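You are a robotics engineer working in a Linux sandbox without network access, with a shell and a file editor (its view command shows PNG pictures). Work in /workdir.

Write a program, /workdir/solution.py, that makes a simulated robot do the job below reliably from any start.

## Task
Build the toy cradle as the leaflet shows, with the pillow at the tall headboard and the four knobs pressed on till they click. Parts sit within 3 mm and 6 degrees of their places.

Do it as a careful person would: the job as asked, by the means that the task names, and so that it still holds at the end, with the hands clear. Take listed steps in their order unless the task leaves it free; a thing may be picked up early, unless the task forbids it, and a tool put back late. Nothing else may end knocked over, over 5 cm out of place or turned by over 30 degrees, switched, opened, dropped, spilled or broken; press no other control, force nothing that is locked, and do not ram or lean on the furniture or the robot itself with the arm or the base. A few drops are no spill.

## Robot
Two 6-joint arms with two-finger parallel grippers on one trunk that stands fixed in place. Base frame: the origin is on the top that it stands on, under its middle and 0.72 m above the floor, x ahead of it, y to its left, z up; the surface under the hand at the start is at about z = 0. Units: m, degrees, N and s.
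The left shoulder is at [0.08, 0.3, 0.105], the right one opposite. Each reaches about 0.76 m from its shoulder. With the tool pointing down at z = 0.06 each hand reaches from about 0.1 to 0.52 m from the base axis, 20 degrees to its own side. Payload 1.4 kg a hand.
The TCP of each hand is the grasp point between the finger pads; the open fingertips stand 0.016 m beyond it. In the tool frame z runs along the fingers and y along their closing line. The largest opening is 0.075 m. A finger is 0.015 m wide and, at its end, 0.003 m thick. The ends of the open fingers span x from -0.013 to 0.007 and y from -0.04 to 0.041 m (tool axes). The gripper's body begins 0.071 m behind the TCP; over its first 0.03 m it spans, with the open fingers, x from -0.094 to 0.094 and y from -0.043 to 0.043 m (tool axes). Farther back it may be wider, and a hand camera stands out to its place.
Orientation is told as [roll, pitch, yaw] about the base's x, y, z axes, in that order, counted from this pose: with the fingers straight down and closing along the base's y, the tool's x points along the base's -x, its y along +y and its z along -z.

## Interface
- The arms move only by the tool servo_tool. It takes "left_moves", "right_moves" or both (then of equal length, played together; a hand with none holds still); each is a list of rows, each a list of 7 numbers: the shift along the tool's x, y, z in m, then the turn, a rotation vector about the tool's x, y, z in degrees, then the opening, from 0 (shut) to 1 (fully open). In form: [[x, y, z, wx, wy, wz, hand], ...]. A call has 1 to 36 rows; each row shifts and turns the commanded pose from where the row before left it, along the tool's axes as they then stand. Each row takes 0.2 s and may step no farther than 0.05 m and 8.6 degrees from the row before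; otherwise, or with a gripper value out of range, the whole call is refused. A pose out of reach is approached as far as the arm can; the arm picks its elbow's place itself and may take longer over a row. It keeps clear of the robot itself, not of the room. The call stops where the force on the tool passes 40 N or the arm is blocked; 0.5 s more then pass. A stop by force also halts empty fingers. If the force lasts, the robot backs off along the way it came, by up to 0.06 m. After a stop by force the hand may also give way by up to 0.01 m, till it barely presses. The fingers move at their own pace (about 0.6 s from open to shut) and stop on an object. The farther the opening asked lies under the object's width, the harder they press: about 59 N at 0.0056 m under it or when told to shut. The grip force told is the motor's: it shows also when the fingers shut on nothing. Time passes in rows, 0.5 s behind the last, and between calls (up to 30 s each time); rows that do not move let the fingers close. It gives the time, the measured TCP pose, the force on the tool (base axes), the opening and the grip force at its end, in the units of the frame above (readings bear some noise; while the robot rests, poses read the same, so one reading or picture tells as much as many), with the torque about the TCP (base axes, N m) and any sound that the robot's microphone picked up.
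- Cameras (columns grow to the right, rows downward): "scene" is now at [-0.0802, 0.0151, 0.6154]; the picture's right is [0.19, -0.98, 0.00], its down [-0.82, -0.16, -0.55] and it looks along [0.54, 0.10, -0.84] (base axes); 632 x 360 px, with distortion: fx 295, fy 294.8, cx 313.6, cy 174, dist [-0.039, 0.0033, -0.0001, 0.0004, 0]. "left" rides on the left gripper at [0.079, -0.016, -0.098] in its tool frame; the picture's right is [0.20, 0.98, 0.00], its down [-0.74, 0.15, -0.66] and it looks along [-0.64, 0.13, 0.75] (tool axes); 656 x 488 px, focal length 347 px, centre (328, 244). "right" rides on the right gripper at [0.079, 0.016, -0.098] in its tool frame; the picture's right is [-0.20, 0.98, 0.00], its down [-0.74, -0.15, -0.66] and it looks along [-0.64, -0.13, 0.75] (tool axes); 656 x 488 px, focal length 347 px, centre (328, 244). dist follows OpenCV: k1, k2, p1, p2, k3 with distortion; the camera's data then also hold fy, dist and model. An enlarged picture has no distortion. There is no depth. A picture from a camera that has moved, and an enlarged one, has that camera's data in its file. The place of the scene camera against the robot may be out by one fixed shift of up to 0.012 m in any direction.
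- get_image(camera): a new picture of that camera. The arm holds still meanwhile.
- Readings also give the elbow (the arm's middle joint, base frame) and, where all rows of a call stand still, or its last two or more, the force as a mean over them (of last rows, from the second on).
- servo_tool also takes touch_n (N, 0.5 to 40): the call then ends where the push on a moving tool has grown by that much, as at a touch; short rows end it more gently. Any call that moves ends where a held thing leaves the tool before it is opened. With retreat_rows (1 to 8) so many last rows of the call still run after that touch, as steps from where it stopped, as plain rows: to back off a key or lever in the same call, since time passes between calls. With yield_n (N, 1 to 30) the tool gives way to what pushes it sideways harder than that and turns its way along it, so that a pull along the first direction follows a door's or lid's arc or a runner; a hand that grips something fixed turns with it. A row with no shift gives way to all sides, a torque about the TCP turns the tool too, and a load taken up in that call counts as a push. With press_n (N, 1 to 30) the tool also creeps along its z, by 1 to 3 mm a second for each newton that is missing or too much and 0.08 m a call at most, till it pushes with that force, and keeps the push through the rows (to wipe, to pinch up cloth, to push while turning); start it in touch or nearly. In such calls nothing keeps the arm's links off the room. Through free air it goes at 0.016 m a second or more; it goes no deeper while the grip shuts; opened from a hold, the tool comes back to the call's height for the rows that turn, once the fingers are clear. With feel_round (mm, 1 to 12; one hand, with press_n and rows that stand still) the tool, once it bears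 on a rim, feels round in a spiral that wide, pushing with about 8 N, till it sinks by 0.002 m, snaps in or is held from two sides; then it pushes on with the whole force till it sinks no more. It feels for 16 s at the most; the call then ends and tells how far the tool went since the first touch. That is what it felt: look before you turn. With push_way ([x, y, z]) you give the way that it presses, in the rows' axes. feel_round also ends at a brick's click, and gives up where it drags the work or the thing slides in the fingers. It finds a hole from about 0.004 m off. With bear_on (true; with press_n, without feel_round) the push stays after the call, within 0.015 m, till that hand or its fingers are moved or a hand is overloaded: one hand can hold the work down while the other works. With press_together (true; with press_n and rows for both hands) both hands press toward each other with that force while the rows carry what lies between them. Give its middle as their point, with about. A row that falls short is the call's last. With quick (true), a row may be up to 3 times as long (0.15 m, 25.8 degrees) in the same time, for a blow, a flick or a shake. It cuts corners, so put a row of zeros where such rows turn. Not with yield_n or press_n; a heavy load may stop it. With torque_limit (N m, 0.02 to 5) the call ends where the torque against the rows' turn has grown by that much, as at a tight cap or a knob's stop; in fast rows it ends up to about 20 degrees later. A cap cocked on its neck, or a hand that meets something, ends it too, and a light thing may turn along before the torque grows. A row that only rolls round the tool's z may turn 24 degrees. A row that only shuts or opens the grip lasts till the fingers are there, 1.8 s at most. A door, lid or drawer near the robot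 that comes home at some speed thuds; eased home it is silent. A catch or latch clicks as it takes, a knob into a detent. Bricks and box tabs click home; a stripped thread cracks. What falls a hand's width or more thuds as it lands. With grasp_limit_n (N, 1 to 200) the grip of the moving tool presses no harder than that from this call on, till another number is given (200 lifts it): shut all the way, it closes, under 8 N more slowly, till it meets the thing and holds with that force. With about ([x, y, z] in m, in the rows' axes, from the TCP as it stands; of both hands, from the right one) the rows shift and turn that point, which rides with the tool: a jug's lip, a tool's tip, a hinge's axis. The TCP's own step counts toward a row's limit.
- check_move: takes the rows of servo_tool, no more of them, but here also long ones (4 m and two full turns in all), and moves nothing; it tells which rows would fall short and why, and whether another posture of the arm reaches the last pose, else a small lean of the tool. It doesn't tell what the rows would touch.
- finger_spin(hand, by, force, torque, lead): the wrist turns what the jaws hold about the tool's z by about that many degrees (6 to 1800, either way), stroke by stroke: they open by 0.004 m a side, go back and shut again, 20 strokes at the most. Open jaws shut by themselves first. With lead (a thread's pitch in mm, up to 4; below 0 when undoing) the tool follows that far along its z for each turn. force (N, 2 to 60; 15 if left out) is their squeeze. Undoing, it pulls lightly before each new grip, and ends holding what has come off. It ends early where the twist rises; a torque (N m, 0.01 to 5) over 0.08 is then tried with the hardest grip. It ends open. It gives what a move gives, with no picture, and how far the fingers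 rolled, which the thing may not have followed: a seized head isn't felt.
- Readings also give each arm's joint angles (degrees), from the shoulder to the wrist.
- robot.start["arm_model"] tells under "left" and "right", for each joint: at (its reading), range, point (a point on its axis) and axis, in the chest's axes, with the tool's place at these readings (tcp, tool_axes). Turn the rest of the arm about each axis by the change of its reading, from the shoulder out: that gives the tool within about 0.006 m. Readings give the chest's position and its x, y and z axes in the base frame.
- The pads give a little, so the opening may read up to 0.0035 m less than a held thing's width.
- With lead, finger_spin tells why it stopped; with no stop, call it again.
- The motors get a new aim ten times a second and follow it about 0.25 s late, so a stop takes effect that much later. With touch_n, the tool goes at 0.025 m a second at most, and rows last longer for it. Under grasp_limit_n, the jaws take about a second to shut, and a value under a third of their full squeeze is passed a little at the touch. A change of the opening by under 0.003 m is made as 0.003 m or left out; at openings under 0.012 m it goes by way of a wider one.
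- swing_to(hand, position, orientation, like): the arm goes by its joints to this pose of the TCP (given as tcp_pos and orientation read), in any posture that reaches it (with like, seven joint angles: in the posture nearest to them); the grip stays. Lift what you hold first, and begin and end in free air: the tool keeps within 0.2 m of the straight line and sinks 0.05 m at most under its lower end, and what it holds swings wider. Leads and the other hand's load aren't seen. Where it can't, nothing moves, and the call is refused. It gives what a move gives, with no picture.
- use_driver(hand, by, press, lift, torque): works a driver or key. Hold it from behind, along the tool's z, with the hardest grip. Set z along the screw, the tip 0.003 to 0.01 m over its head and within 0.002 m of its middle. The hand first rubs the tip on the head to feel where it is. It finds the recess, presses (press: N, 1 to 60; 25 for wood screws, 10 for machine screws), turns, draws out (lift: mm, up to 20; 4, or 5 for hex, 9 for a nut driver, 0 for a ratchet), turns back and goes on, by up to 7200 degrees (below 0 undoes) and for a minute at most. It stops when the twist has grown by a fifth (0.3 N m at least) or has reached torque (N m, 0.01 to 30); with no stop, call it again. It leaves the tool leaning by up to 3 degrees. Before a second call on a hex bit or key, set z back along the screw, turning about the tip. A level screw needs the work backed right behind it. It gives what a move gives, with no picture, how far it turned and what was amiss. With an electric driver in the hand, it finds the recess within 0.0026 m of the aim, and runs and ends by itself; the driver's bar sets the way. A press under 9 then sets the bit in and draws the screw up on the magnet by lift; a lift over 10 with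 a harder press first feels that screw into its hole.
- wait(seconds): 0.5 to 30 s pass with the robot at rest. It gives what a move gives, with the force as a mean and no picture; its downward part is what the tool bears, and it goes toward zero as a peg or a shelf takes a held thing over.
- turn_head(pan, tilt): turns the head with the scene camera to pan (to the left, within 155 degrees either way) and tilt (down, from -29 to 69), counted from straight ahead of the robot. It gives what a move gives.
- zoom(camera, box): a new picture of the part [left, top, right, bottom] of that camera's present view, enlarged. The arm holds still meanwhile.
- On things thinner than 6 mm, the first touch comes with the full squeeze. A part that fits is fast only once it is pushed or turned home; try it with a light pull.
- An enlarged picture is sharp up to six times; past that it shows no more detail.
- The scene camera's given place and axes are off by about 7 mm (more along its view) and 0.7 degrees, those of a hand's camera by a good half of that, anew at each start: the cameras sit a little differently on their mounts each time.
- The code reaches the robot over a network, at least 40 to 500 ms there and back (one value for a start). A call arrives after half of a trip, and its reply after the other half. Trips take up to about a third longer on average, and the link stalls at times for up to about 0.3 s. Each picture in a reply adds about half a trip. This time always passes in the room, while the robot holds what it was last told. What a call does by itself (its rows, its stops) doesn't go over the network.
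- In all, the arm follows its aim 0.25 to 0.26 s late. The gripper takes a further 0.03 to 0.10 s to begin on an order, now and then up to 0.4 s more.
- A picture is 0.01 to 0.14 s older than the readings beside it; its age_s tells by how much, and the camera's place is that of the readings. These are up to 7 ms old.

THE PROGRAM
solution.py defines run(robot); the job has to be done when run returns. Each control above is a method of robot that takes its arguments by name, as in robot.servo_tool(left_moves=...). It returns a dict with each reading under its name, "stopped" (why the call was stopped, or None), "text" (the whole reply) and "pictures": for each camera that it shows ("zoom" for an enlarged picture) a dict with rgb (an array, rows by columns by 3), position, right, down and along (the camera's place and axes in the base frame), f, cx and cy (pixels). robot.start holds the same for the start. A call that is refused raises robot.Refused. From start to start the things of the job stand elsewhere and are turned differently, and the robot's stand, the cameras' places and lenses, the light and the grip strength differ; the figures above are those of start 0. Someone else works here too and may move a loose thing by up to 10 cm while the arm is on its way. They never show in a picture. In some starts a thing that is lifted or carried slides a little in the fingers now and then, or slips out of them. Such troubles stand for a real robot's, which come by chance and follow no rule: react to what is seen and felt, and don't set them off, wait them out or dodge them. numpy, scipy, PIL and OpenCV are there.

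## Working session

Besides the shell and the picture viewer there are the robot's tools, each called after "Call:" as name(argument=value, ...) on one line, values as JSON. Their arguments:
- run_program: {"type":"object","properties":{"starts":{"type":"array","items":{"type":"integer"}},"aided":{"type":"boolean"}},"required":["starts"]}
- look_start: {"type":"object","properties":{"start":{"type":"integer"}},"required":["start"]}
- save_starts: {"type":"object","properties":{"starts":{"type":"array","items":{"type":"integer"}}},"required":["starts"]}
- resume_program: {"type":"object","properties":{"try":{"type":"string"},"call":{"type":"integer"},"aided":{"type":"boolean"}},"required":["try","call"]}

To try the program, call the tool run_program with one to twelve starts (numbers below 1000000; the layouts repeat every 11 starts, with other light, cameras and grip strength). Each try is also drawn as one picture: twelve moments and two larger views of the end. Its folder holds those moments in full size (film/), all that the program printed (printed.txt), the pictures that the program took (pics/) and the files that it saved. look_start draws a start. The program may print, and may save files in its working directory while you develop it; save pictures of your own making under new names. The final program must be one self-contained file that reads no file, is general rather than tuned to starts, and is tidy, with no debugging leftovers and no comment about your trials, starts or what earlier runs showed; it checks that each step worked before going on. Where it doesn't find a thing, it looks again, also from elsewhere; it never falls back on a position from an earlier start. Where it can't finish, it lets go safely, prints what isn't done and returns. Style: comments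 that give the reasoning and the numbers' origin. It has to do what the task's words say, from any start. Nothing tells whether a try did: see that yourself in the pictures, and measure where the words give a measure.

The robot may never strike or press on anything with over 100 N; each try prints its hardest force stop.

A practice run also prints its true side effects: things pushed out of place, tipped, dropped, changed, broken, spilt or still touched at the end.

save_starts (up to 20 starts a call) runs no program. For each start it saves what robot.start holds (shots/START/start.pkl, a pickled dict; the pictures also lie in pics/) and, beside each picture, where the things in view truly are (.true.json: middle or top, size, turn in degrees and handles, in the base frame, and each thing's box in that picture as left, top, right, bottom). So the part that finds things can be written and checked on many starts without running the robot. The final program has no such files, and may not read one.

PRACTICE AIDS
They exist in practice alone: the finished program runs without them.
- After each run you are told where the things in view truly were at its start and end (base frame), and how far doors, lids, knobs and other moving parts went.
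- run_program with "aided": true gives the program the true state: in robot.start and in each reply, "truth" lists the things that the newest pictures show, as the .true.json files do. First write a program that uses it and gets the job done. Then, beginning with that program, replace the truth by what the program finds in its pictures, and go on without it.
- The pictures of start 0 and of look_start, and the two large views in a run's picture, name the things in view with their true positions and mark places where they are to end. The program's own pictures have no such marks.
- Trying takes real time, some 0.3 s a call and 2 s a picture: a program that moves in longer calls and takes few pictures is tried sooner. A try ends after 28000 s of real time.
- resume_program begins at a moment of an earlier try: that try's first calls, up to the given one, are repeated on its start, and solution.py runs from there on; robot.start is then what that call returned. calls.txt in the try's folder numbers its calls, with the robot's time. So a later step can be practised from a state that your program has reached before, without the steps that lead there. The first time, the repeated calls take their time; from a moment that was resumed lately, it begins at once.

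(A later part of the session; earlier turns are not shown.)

Call:
run_program(starts=[0])

```text
start 0: the program ran to its end; ended at 2 s after 10 calls; force stops 0; side effects: none; picture: runs/002_start0/film.png
truly, at the start (base frame, m): cradle floor middle [0.342, 0.091, 0.018], turned -1.0 degrees; headboard middle [0.299, 0.378, 0.054], turned -103.0 degrees; footboard middle [0.288, 0.33, 0.053], turned -103.0 degrees; spindle middle [0.248, 0.287, 0.048], turned -103.0 degrees; spindle middle [0.306, 0.274, 0.048], turned -103.0 degrees; spindle middle [0.238, 0.243, 0.048], turned -103.0 degrees; spindle middle [0.296, 0.229, 0.048], turned -103.0 degrees; cradle mattress middle [0.378, -0.371, 0.013], turned -5.0 degrees; cradle rail middle [0.163, 0.007, 0.005], turned 52.0 degrees; cradle rail middle [0.197, -0.204, 0.005], turned 67.0 degrees; cradle knob middle [0.367, -0.189, 0.012], turned 168.0 degrees; cradle knob middle [0.314, -0.223, 0.012], turned -59.0 degrees; cradle knob middle [0.427, -0.188, 0.012], turned 143.0 degrees; cradle knob middle [0.322, -0.271, 0.012], turned -168.0 degrees; peg holder middle [0.283, 0.309, 0.008], turned -103.0 degrees; soother middle [0.438, 0.44, 0.015], turned -90.0 degrees
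truly, at the end (base frame, m): cradle floor middle [0.342, 0.091, 0.018], turned -1.0 degrees; headboard middle [0.299, 0.378, 0.054], turned -103.0 degrees; footboard middle [0.288, 0.33, 0.053], turned -103.0 degrees; spindle middle [0.248, 0.287, 0.048], turned -103.0 degrees; spindle middle [0.306, 0.274, 0.048], turned -103.0 degrees; spindle middle [0.238, 0.243, 0.048], turned -103.0 degrees; spindle middle [0.296, 0.229, 0.048], turned -103.0 degrees; cradle mattress middle [0.378, -0.371, 0.013], turned -5.0 degrees; cradle rail middle [0.163, 0.007, 0.005], turned 52.0 degrees; cradle rail middle [0.197, -0.204, 0.005], turned 67.0 degrees; cradle knob middle [0.367, -0.189, 0.012], turned 168.0 degrees; cradle knob middle [0.314, -0.223, 0.012], turned -59.0 degrees; cradle knob middle [0.427, -0.188, 0.012], turned 143.0 degrees; cradle knob middle [0.322, -0.271, 0.012], turned -168.0 degrees; peg holder middle [0.283, 0.309, 0.008], turned -103.0 degrees; soother middle [0.438, 0.44, 0.015], turned -90.0 degrees
 has an f, cx and cy of its own {'position': array([-6.440e-02, -2.000e-04,  6.338e-01]), 'right': array([-0.0012, -1.    ,  0.    ]), 'down': array([-0.7071,  0.0008, -0.7071]), 'along': array([ 0.7071, -0.0008, -0.7071]), 'f': 796.0, 'cx': 312.1, 'cy': 422.1, 'age_s': 0.036, 'rgb': (357, 632, 3)}
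4.96 times; it has an f, cx and cy of its own {'position': array([-6.440e-02, -2.000e-04,  6.338e-01]), 'right': array([-0.0012, -1.    ,  0.    ]), 'down': array([-0.7071,  0.0008, -0.7071]), 'along': array([ 0.7071, -0.0008, -0.7071]), 'f': 1462.1, 'cx': 560.5, 'cy': 775.5, 'age_s': 0.039, 'rgb': (357, 632, 3)}
4.97 times; it has an f, cx and cy of its own {'position': array([-6.440e-02, -2.000e-04,  6.338e-01]), 'right': array([-0.0012, -1.    ,  0.    ]), 'down': array([-0.7071,  0.0008, -0.7071]), 'along': array([ 0.7071, -0.0008, -0.7071]), 'f': 1467.5, 'cx': 132.5, 'cy': 777.0, 'age_s': 0.019, 'rgb': (357, 632, 3)}
5.04 times; it has an f, cx and cy of its own {'position': array([-6.440e-02, -2.000e-04,  6.338e-01]), 'right': array([-0.0012, -1.    ,  0.    ]), 'down': array([-0.7071,  0.0008, -0.7072]), 'along': array([ 0.7072, -0.0008, -0.7071]), 'f': 1487.8, 'cx': 563.2, 'cy': 478.4, 'age_s': 0.022, 'rgb': (357, 632, 3)}
5.06 times; it has an f, cx and cy of its own {'position': array([-6.440e-02, -2.000e-04,  6.338e-01]), 'right': array([-0.0012, -1.    ,  0.    ]), 'down': array([-0.7071,  0.0008, -0.7072]), 'along': array([ 0.7072, -0.0008, -0.7071]), 'f': 1491.6, 'cx': 130.4, 'cy': 478.7, 'age_s': 0.035, 'rgb': (357, 632, 3)}
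3.51 times; it has an f, cx and cy of its own {'position': array([-6.440e-02, -2.000e-04,  6.338e-01]), 'right': array([-0.0012, -1.    ,  0.    ]), 'down': array([-0.7071,  0.0008, -0.7072]), 'along': array([ 0.7072, -0.0008, -0.7071]), 'f': 1034.8, 'cx': 738.1, 'cy': 85.6, 'age_s': 0.038, 'rgb': (357, 632, 3)}
3.95 times; it has an f, cx and cy of its own {'position': array([-6.440e-02, -2.000e-04,  6.338e-01]), 'right': array([-0.0012, -1.    ,  0.    ]), 'down': array([-0.7071,  0.0008, -0.7072]), 'along': array([ 0.7072, -0.0008, -0.7071]), 'f': 1165.3, 'cx': 429.7, 'cy': 95.0, 'age_s': 0.018, 'rgb': (357, 632, 3)}
2.32 times; it has an f, cx and cy of its own {'position': array([-6.440e-02, -2.000e-04,  6.338e-01]), 'right': array([-0.0012, -1.    ,  0.    ]), 'down': array([-0.7071,  0.0008, -0.7072]), 'along': array([ 0.7072, -0.0008, -0.7071]), 'f': 685.7, 'cx': 27.4, 'cy': 56.7, 'age_s': 0.031, 'rgb': (357, 632, 3)}
```

```bash
cd /workdir; ls -R runs | head -80; cat runs/002_start0/calls.txt; head -c 3000 runs/002_start0/printed.txt
```

```text
runs:
002_start0

runs/002_start0:
calls.txt
film
film.png
pics
printed.txt
solution.py

runs/002_start0/film:
00_0s.png
01_0s.png
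02_0s.png
03_1s.png
04_1s.png
05_1s.png
06_1s.png
07_1s.png
08_1s.png
09_2s.png
10_2s.png
11_2s.png

runs/002_start0/pics:
000_left.json
000_left.png
000_right.json
000_right.png
000_scene.json
000_scene.png
002_scene.json
002_scene.png
003_zoom.json
003_zoom.png
004_zoom.json
004_zoom.png
005_zoom.json
005_zoom.png
006_zoom.json
006_zoom.png
007_zoom.json
007_zoom.png
008_zoom.json
008_zoom.png
009_zoom.json
009_zoom.png
010_zoom.json
010_zoom.png
1 1.2 s turn_head
2 1.2 s get_image
3 1.3 s zoom
4 1.4 s zoom
5 1.5 s zoom
6 1.5 s zoom
7 1.6 s zoom
8 1.7 s zoom
9 1.8 s zoom
10 1.9 s zoom
clock: 1.2
left_tcp_pos: [0.3977, 0.2936, 0.1143]
left_orientation: [-0.7, 0.6, 0.2]
left_wrist_force: [-0.1, 0.3, 1.0]
left_wrist_torque: [0.0, -0.02, 0.03]
left_width: 0.0749
left_grip_force: 0.1
left_joint angles: [0.6, 25.1, 0.0, 76.3, 79.1, 89.3, 0.9]
left_elbow: [0.192, 0.299, 0.3439]
right_tcp_pos: [0.3976, -0.294, 0.1216]
right_orientation: [0.7, 1.4, -0.1]
right_wrist_force: [0.0, -0.5, -0.1]
right_wrist_torque: [0.01, 0.0, 0.03]
right_width: 0.0749
right_grip_force: 0.1
right_joint angles: [0.6, 26.0, 0.0, 73.6, 81.8, 89.3, 0.7]
right_elbow: [0.1959, -0.299, 0.3419]
chest position: [0.0001, -0.0001, 0.1053]
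chest axes: [[1.0, 0.0, 0.0], [0.0, 1.0, 0.0], [0.0, 0.0, 1.0]]
head pan, tilt: [-0.1, 45.0]
dict_keys(['stopped', 'text', 'clock', 'left_tcp_pos', 'left_orientation', 'left_wrist_force', 'left_wrist_torque', 'left_width', 'left_grip_force', 'left_joint angles', 'left_elbow', 'right_tcp_pos', 'right_orientation', 'right_wrist_force', 'right_wrist_torque', 'right_width', 'right_grip_force', 'right_joint angles', 'right_elbow', 'chest position', 'chest axes', 'head pan, tilt', 'pictures']) dict_keys([])
taken
2.70 times; it has an f, cx and cy of its own {'position': array([-6.440e-02, -2.000e-04,  6.338e-01]), 'right': array([-0.0012, -1.    ,  0.    ]), 'down': array([-0.7071,  0.0008, -0.7071]), 'along': array([ 0.7071, -0.0008, -0.7071]), 'f': 796.0, 'cx': 312.1, 'cy': 422.1, 'age_s': 0.036, 'rgb': (357, 632, 3)}
4.96 times; it has an f, cx and cy of its own {'position': array([-6.440e-02, -2.000e-04,  6.338e-01]), 'right': array([-0.0012, -1.    ,  0.    ]), 'down': array([-0.7071,  0.0008, -0.7071]), 'along': array([ 0.7071, -0.0008, -0.7071]), 'f': 1462.1, 'cx': 560.5, 'cy': 775.5, 'age_s': 0.039, 'rgb': (357, 632, 3)}
4.97 times; it has an f, cx and cy of its own {'position': array([-6.440e-02, -2.000e-04,  6.338e-01]), 'right': array([-0.0012, -1.    ,  0.    ]), 'down': array([-0.7071,  0.0008, -0.7071]), 'along': array([ 0.7071, -0.0008, -0.7071]), 'f': 1467.5, 'cx': 132.5, 'cy': 777.0, 'age_s': 0.019, 'rgb': (357, 632, 3)}
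5.04 times; it has an f, cx and cy of its own {'position': array([-6.440e-02, -2.000e-04,  6.338e-01]), 'right': array([-0.0012, -1.    ,  0.    ]), 'down': array([-0.7071,  0.0008, -0.7072]), 'along': array([ 0.7072, -0.0008, -0.7071]), 'f': 1487.8, 'cx': 563.2, 'cy': 478.4, 'age_s': 0.022, 'rgb': (357, 632, 3)}
5.06 times; it has an f, cx and cy of its own {'position': array([-6.440e-02, -2.000e-04,  6.338e-01]), 'right': array([-0.0012, -1.    ,  0.    ]), 'down': array([-0.7071,  0.0008, -0.7072]), 'along': array([ 0.7072, -0.0008, -0.7071]), 'f': 1491.6, 'cx': 130.4, 'cy': 478.7, 'age_s': 0.035, 'rgb': (357, 632, 3)}
3.51 times; it has an f, cx and cy of its own {'position': array([-6.440e-02, -2.000e-04,  6.338e-01]), 'right': array([-0.0012, -1.    ,  0.    ]), 'down': array([-0.7071,  0.0008, -0.7072]), 'along': array([ 0.7072, -0.0008, -0.7071]), 'f': 1034.8, 'cx': 738.1, 'cy': 85.6, 'age_s': 0.0
```

View /workdir/runs/002_start0/film.png

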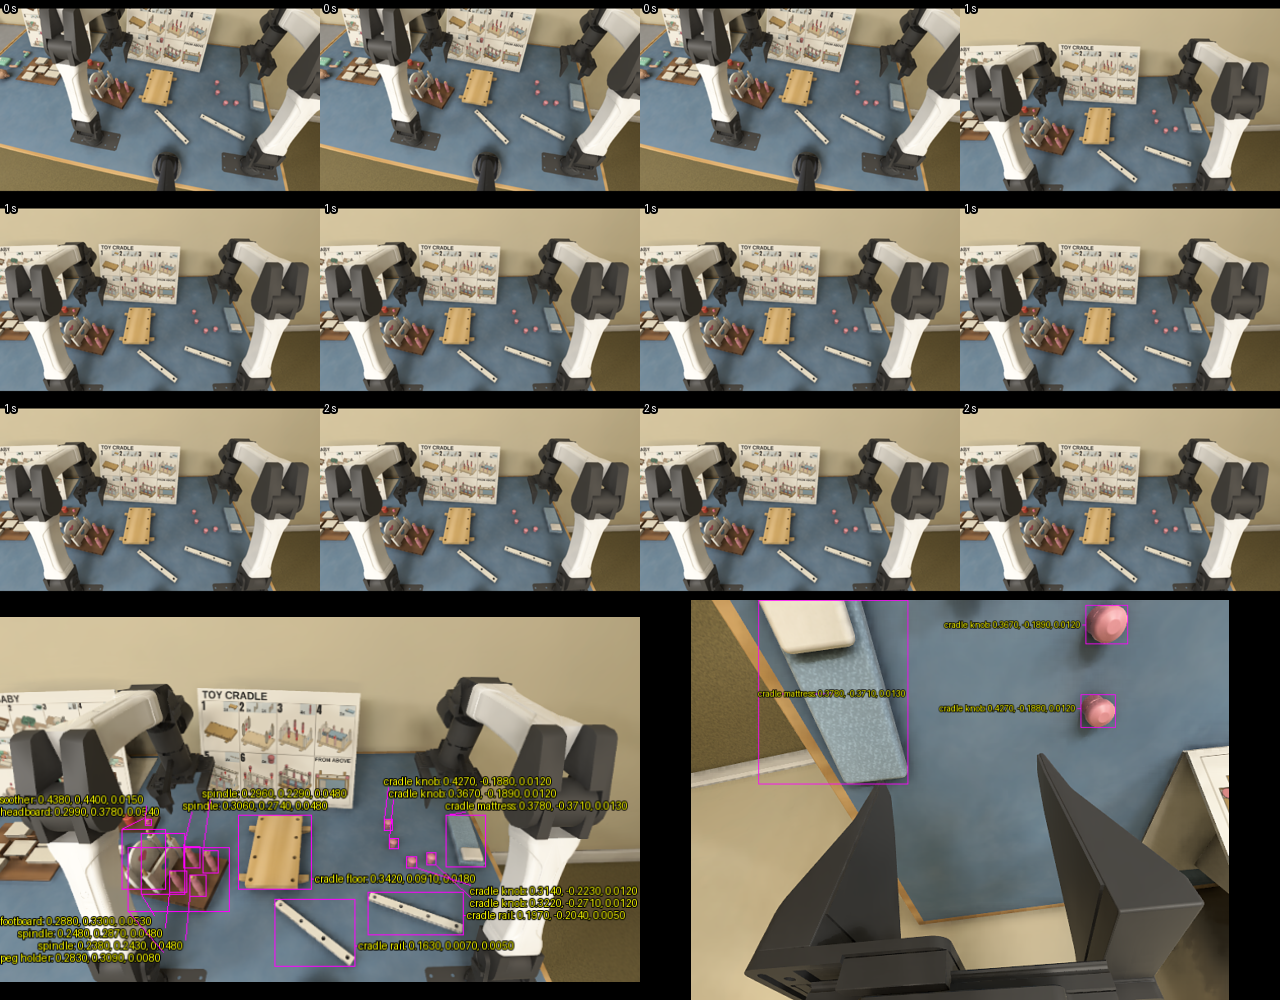

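```bash
cd /workdir; cat > solution.py <<'E'
import numpy as np, cv2
def run(robot):
    r=robot.turn_head(pan=0,tilt=45)
    for b in ([190,78,285,132],[270,82,365,136],[190,128,285,182],[270,130,365,184],[115,205,240,295],[220,192,330,272],[360,260,470,325],[370,190,490,260]):
        r=robot.zoom(camera='scene',box=b)
E
```

```text
(no output)
```

Call:
run_program(starts=[0])

```text
start 0: the program ran to its end; ended at 2 s after 9 calls; force stops 0; side effects: none; picture: runs/003_start0/film.png
truly, at the start (base frame, m): cradle floor middle [0.342, 0.091, 0.018], turned -1.0 degrees; headboard middle [0.299, 0.378, 0.054], turned -103.0 degrees; footboard middle [0.288, 0.33, 0.053], turned -103.0 degrees; spindle middle [0.248, 0.287, 0.048], turned -103.0 degrees; spindle middle [0.306, 0.274, 0.048], turned -103.0 degrees; spindle middle [0.238, 0.243, 0.048], turned -103.0 degrees; spindle middle [0.296, 0.229, 0.048], turned -103.0 degrees; cradle mattress middle [0.378, -0.371, 0.013], turned -5.0 degrees; cradle rail middle [0.163, 0.007, 0.005], turned 52.0 degrees; cradle rail middle [0.197, -0.204, 0.005], turned 67.0 degrees; cradle knob middle [0.367, -0.189, 0.012], turned 168.0 degrees; cradle knob middle [0.314, -0.223, 0.012], turned -59.0 degrees; cradle knob middle [0.427, -0.188, 0.012], turned 143.0 degrees; cradle knob middle [0.322, -0.271, 0.012], turned -168.0 degrees; peg holder middle [0.283, 0.309, 0.008], turned -103.0 degrees; soother middle [0.438, 0.44, 0.015], turned -90.0 degrees
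truly, at the end (base frame, m): cradle floor middle [0.342, 0.091, 0.018], turned -1.0 degrees; headboard middle [0.299, 0.378, 0.054], turned -103.0 degrees; footboard middle [0.288, 0.33, 0.053], turned -103.0 degrees; spindle middle [0.248, 0.287, 0.048], turned -103.0 degrees; spindle middle [0.306, 0.274, 0.048], turned -103.0 degrees; spindle middle [0.238, 0.243, 0.048], turned -103.0 degrees; spindle middle [0.296, 0.229, 0.048], turned -103.0 degrees; cradle mattress middle [0.378, -0.371, 0.013], turned -5.0 degrees; cradle rail middle [0.163, 0.007, 0.005], turned 52.0 degrees; cradle rail middle [0.197, -0.204, 0.005], turned 67.0 degrees; cradle knob middle [0.367, -0.189, 0.012], turned 168.0 degrees; cradle knob middle [0.314, -0.223, 0.012], turned -59.0 degrees; cradle knob middle [0.427, -0.188, 0.012], turned 143.0 degrees; cradle knob middle [0.322, -0.271, 0.012], turned -168.0 degrees; peg holder middle [0.283, 0.309, 0.008], turned -103.0 degrees; soother middle [0.438, 0.44, 0.015], turned -90.0 degrees
```

```bash
cd /workdir; cat > mont.py <<'E'
import sys,cv2,numpy as np
def mont(files,out,cols=2,scale=1.0,label=True):
    ims=[]
    for f in files:
        im=cv2.imread(f) if isinstance(f,str) else f
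        if scale!=1: im=cv2.resize(im,None,fx=scale,fy=scale,interpolation=cv2.INTER_AREA if scale<1 else cv2.INTER_CUBIC)
        if label and isinstance(f,str): cv2.putText(im,f.split('/')[-1][:-4],(3,14),0,0.5,(0,255,255),1)
        ims.append(im)
    h=max(i.shape[0] for i in ims); w=max(i.shape[1] for i in ims)
    rows=(len(ims)+cols-1)//cols
    M=np.zeros((rows*h,cols*w,3),np.uint8)
    for k,i in enumerate(ims):
        M[k//cols*h:k//cols*h+i.shape[0],k%cols*w:k%cols*w+i.shape[1]]=i
    cv2.imwrite(out,M)
if __name__=='__main__':
    mont(sys.argv[4:],sys.argv[1],int(sys.argv[2]),float(sys.argv[3]))
E
d=$(ls -d runs/* | tail -1); python3 mont.py tmp/a.png 2 1.3 $d/pics/00[2-5]_zoom.png;  python3 mont.py tmp/b.png 2 1.3 $d/pics/00[6-9]_zoom.png
```

```text
(no output)
```

View /workdir/tmp/a.png

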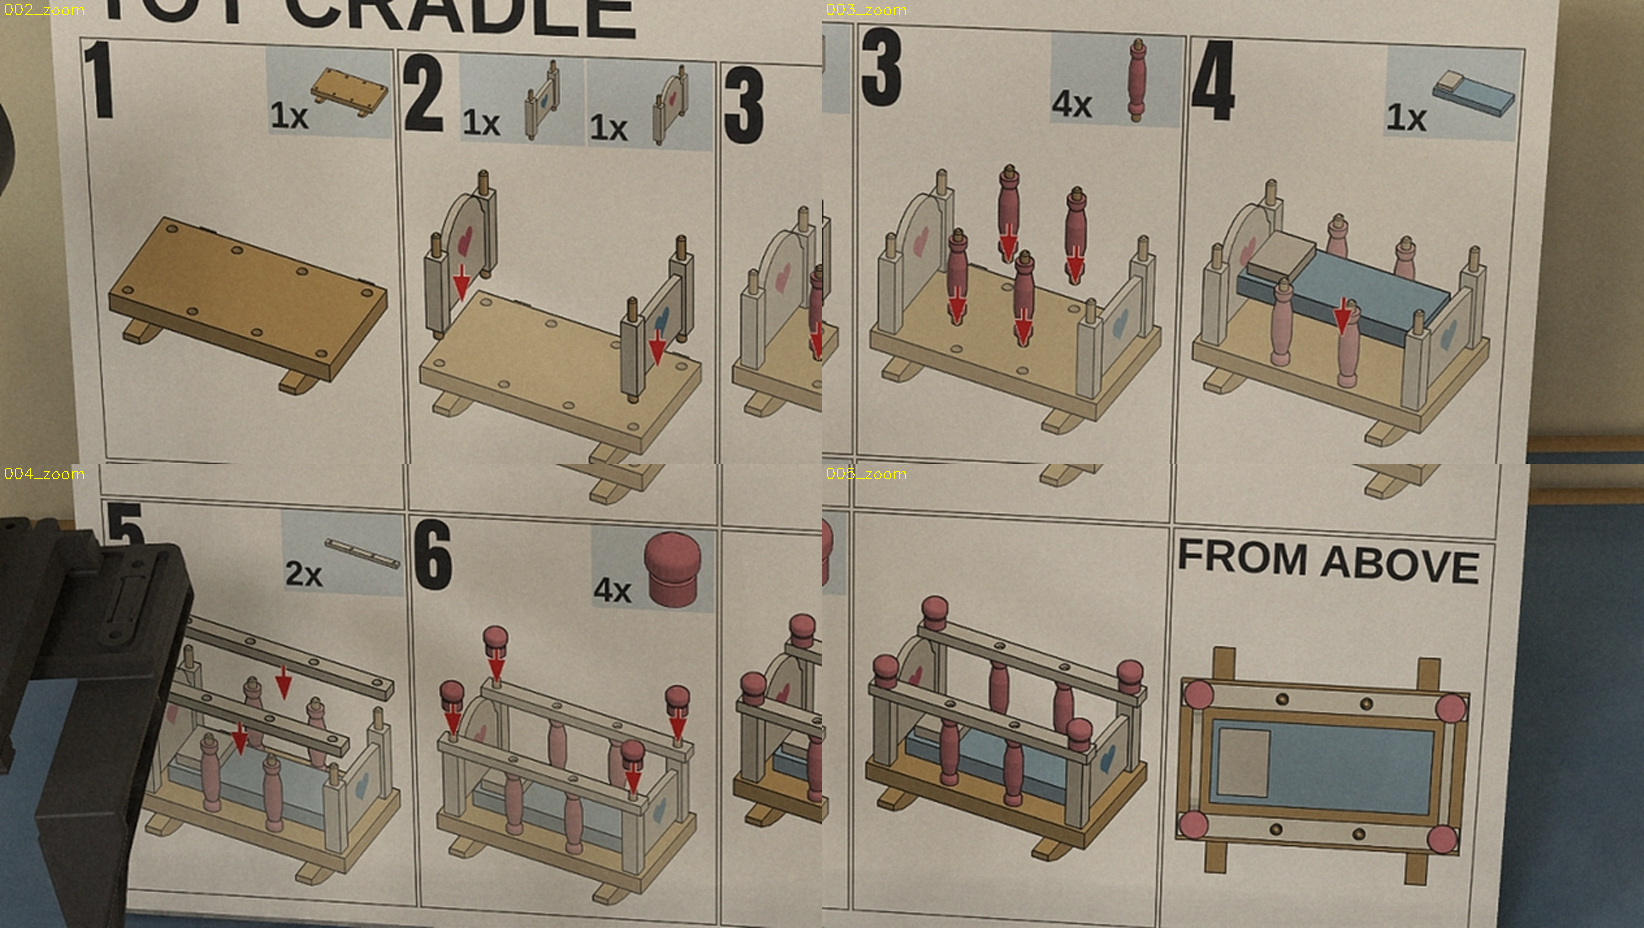

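View /workdir/tmp/b.png

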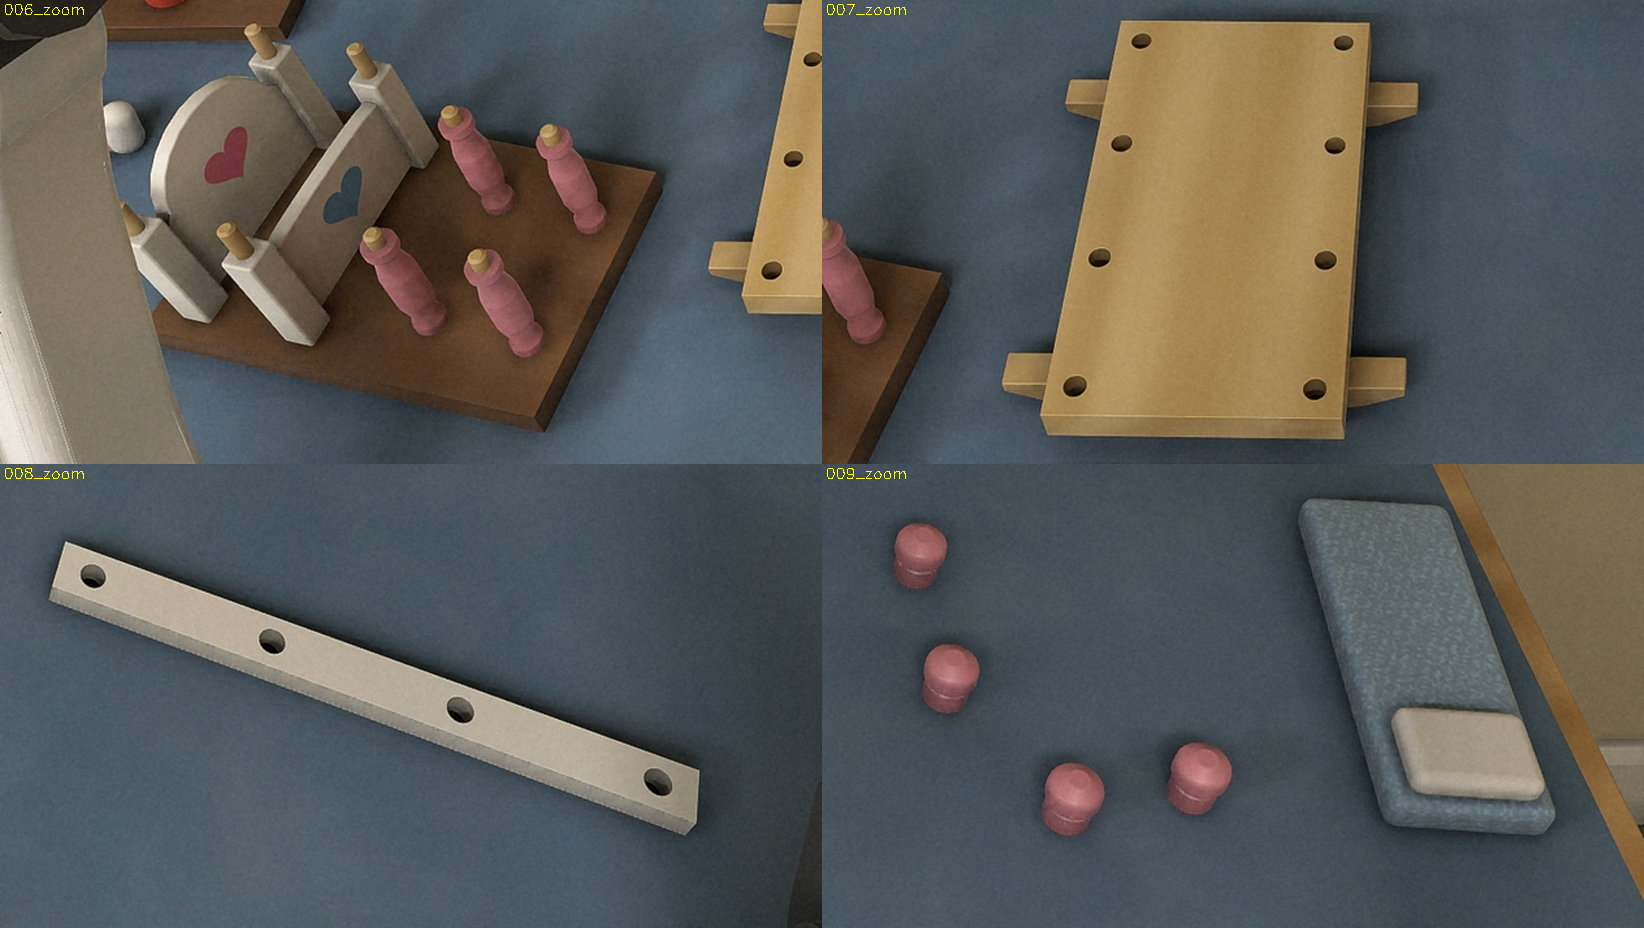

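```bash
cd /workdir
cat > solution.py <<'E'
import numpy as np, cv2, pickle, os, sys
from scipy.spatial.transform import Rotation as Rot
R0=np.diag([-1.,1,-1])
def pose(r,h):
    T=np.eye(4); T[:3,:3]=Rot.from_euler('xyz',r[h+'_orientation'],degrees=True).as_matrix()@R0; T[:3,3]=r[h+'_tcp_pos']; return T
def run(robot):
    print(os.getcwd(), os.listdir('.'))
    log=[]
    def mv(rows,**k):
        r=robot.servo_tool(left_moves=rows,**k)
        print(np.round(np.sum(rows,0)[:6],4),k,'->',r['clock'],r['left_tcp_pos'],r['left_orientation'],r['left_wrist_force'],r['left_joint angles'],r['stopped'],list(r['pictures']))
        return r
    r=mv([[0,0,0,0,0,0,1]]); print(r['text'])
    mv([[0,0,0,0,0,0,1]])
    mv([[0,0,0,0,0,0,1]])
    for k in range(8): mv([[0,-0.001,0,0,0,0,1]])
    for k in range(8): mv([[0,0.001,0,0,0,0,1]])
    for k in range(8): mv([[0.001,0,0,0,0,0,1]])
    for k in range(8): mv([[-0.001,0,0,0,0,0,1]])
    for k in range(8): mv([[0,0,-0.001,0,0,0,1]])
    for k in range(8): mv([[0,0,0.001,0,0,0,1]])
    for k in range(4): mv([[0,0,0,0,0,0.5,1]])
    for k in range(4): mv([[0,0,0,0,0.5,0,1]])
    for k in range(4): mv([[0,0,0,0.5,0,0,1]])
    mv([[0,-0.02,0,0,0,0,1]]*4)
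    mv([[0,0,0,0,0,0,1]]*3)
    r=robot.wait(seconds=3); print(r['text'])
    print(robot.check_move(left_moves=[[0,0,-0.1,0,0,0,1]]))
E
```

```text
(no output)
```

Call:
run_program(starts=[0])

```text
start 0: the program ran to its end; ended at 54 s after 67 calls; force stops 0; side effects: none; picture: runs/004_start0/film.png
truly, at the start (base frame, m): cradle floor middle [0.342, 0.091, 0.018], turned -1.0 degrees; headboard middle [0.299, 0.378, 0.054], turned -103.0 degrees; footboard middle [0.288, 0.33, 0.053], turned -103.0 degrees; spindle middle [0.248, 0.287, 0.048], turned -103.0 degrees; spindle middle [0.306, 0.274, 0.048], turned -103.0 degrees; spindle middle [0.238, 0.243, 0.048], turned -103.0 degrees; spindle middle [0.296, 0.229, 0.048], turned -103.0 degrees; cradle mattress middle [0.378, -0.371, 0.013], turned -5.0 degrees; cradle rail middle [0.163, 0.007, 0.005], turned 52.0 degrees; cradle rail middle [0.197, -0.204, 0.005], turned 67.0 degrees; cradle knob middle [0.367, -0.189, 0.012], turned 168.0 degrees; cradle knob middle [0.314, -0.223, 0.012], turned -59.0 degrees; cradle knob middle [0.427, -0.188, 0.012], turned 143.0 degrees; cradle knob middle [0.322, -0.271, 0.012], turned -168.0 degrees; peg holder middle [0.283, 0.309, 0.008], turned -103.0 degrees; soother middle [0.438, 0.44, 0.015], turned -90.0 degrees
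truly, at the end (base frame, m): cradle floor middle [0.342, 0.091, 0.018], turned -1.0 degrees; headboard middle [0.299, 0.378, 0.054], turned -103.0 degrees; footboard middle [0.288, 0.33, 0.053], turned -103.0 degrees; spindle middle [0.248, 0.287, 0.048], turned -103.0 degrees; spindle middle [0.306, 0.274, 0.048], turned -103.0 degrees; spindle middle [0.238, 0.243, 0.048], turned -103.0 degrees; spindle middle [0.296, 0.229, 0.048], turned -103.0 degrees; cradle mattress middle [0.378, -0.371, 0.013], turned -5.0 degrees; cradle rail middle [0.163, 0.007, 0.005], turned 52.0 degrees; cradle rail middle [0.197, -0.204, 0.005], turned 67.0 degrees; cradle knob middle [0.367, -0.189, 0.012], turned 168.0 degrees; cradle knob middle [0.314, -0.223, 0.012], turned -59.0 degrees; cradle knob middle [0.427, -0.188, 0.012], turned 143.0 degrees; cradle knob middle [0.322, -0.271, 0.012], turned -168.0 degrees; peg holder middle [0.283, 0.309, 0.008], turned -103.0 degrees; leaflet middle [0.603, 0.099, 0.133], turned -95.0 degrees
 -> 44.0 [0.3961, 0.2933, 0.1174] [-0.7, 1.0, -1.1] [-3.1, -0.2, -1.2] [0.9, 25.2, 0.0, 75.6, 80.2, 89.3, -0.2] None []
[0.  0.  0.  0.  0.5 0. ] {} -> 45.0 [0.3964, 0.2933, 0.1171] [-0.7, 1.6, -1.2] [-3.7, -0.1, -0.9] [0.9, 25.9, 0.0, 74.8, 80.9, 89.3, -0.3] None []
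[0.  0.  0.  0.5 0.  0. ] {} -> 45.7 [0.3961, 0.293, 0.1167] [-0.7, 1.8, -1.2] [-1.4, 0.4, -1.5] [0.9, 26.0, 0.0, 74.8, 81.0, 89.3, -0.3] None []
[0.  0.  0.  0.5 0.  0. ] {} -> 46.5 [0.3957, 0.2933, 0.1171] [-0.8, 2.0, -1.3] [-2.3, 0.6, -1.3] [0.8, 26.1, 0.0, 74.6, 81.3, 89.2, -0.5] None []
[0.  0.  0.  0.5 0.  0. ] {} -> 47.2 [0.3961, 0.293, 0.1165] [-1.3, 2.1, -1.6] [-3.1, 0.2, -1.2] [0.7, 26.3, 0.0, 74.5, 81.3, 88.7, -0.9] None []
[0.  0.  0.  0.5 0.  0. ] {} -> 48.0 [0.3964, 0.2926, 0.1162] [-1.8, 2.0, -1.5] [-1.2, -0.2, -0.4] [0.5, 26.3, 0.0, 74.5, 81.2, 88.3, -1.0] None []
[ 0.   -0.08  0.    0.    0.    0.  ] {} -> 49.3 [0.3945, 0.2182, 0.1194] [-2.4, 1.6, -2.7] [-3.2, 1.2, -0.9] [11.4, 27.3, 0.0, 72.2, 81.7, 87.4, 8.7] None []
[0 0 0 0 0 0] {} -> 50.5 [0.3944, 0.2175, 0.1199] [-2.4, 1.7, -2.1] [-3.8, 0.8, -1.7] [11.4, 27.4, 0.0, 72.0, 81.9, 87.4, 9.3] None []
clock: 54.0
left_tcp_pos: [0.3945, 0.2174, 0.12]
left_orientation: [-2.4, 1.7, -2.2]
left_wrist_force: [-2.6, -0.1, -1.0]
left_mean force: [-2.65, 0.75, -1.09]
left_wrist_torque: [0.03, -0.08, -0.02]
left_width: 0.0749
left_grip_force: 0.0
left_joint angles: [11.4, 27.4, 0.0, 71.9, 81.9, 87.4, 9.3]
left_elbow: [0.1986, 0.272, 0.339]
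right_tcp_pos: [0.3976, -0.2941, 0.1216]
right_orientation: [0.7, 1.4, -0.2]
right_wrist_force: [-0.5, 1.0, -0.7]
right_mean force: [-0.03, 0.05, 0.04]
right_wrist_torque: [-0.01, -0.04, 0.01]
right_width: 0.0749
right_grip_force: 0.0
right_joint angles: [0.5, 26.0, 0.0, 73.6, 81.8, 89.3, 0.7]
right_elbow: [0.1959, -0.299, 0.3419]
chest position: [0.0001, -0.0001, 0.1053]
chest axes: [[1.0, 0.0, 0.0], [0.0, 1.0, 0.0], [0.0, 0.0, 1.0]]
head pan, tilt: [10.7, 56.8]
{'stopped': None, 'text': 'left hand would fall short: row 1 (row 1: joint 4 at its end (1 is at the shoulder); short by 0.078 m and 0.0 degrees; no clear posture reaches the last pose from here; it does with the tool turned by [21.0, -22.0, 0.0] degrees about the base axes)', 'left hand would fall short': 'row 1 (row 1: joint 4 at its end (1 is at the shoulder); short by 0.078 m and 0.0 degrees; no clear posture reaches the last pose from here; it does with the tool turned by [21.0, -22.0, 0.0] degrees about the base axes)', 'pictures': {}}
```

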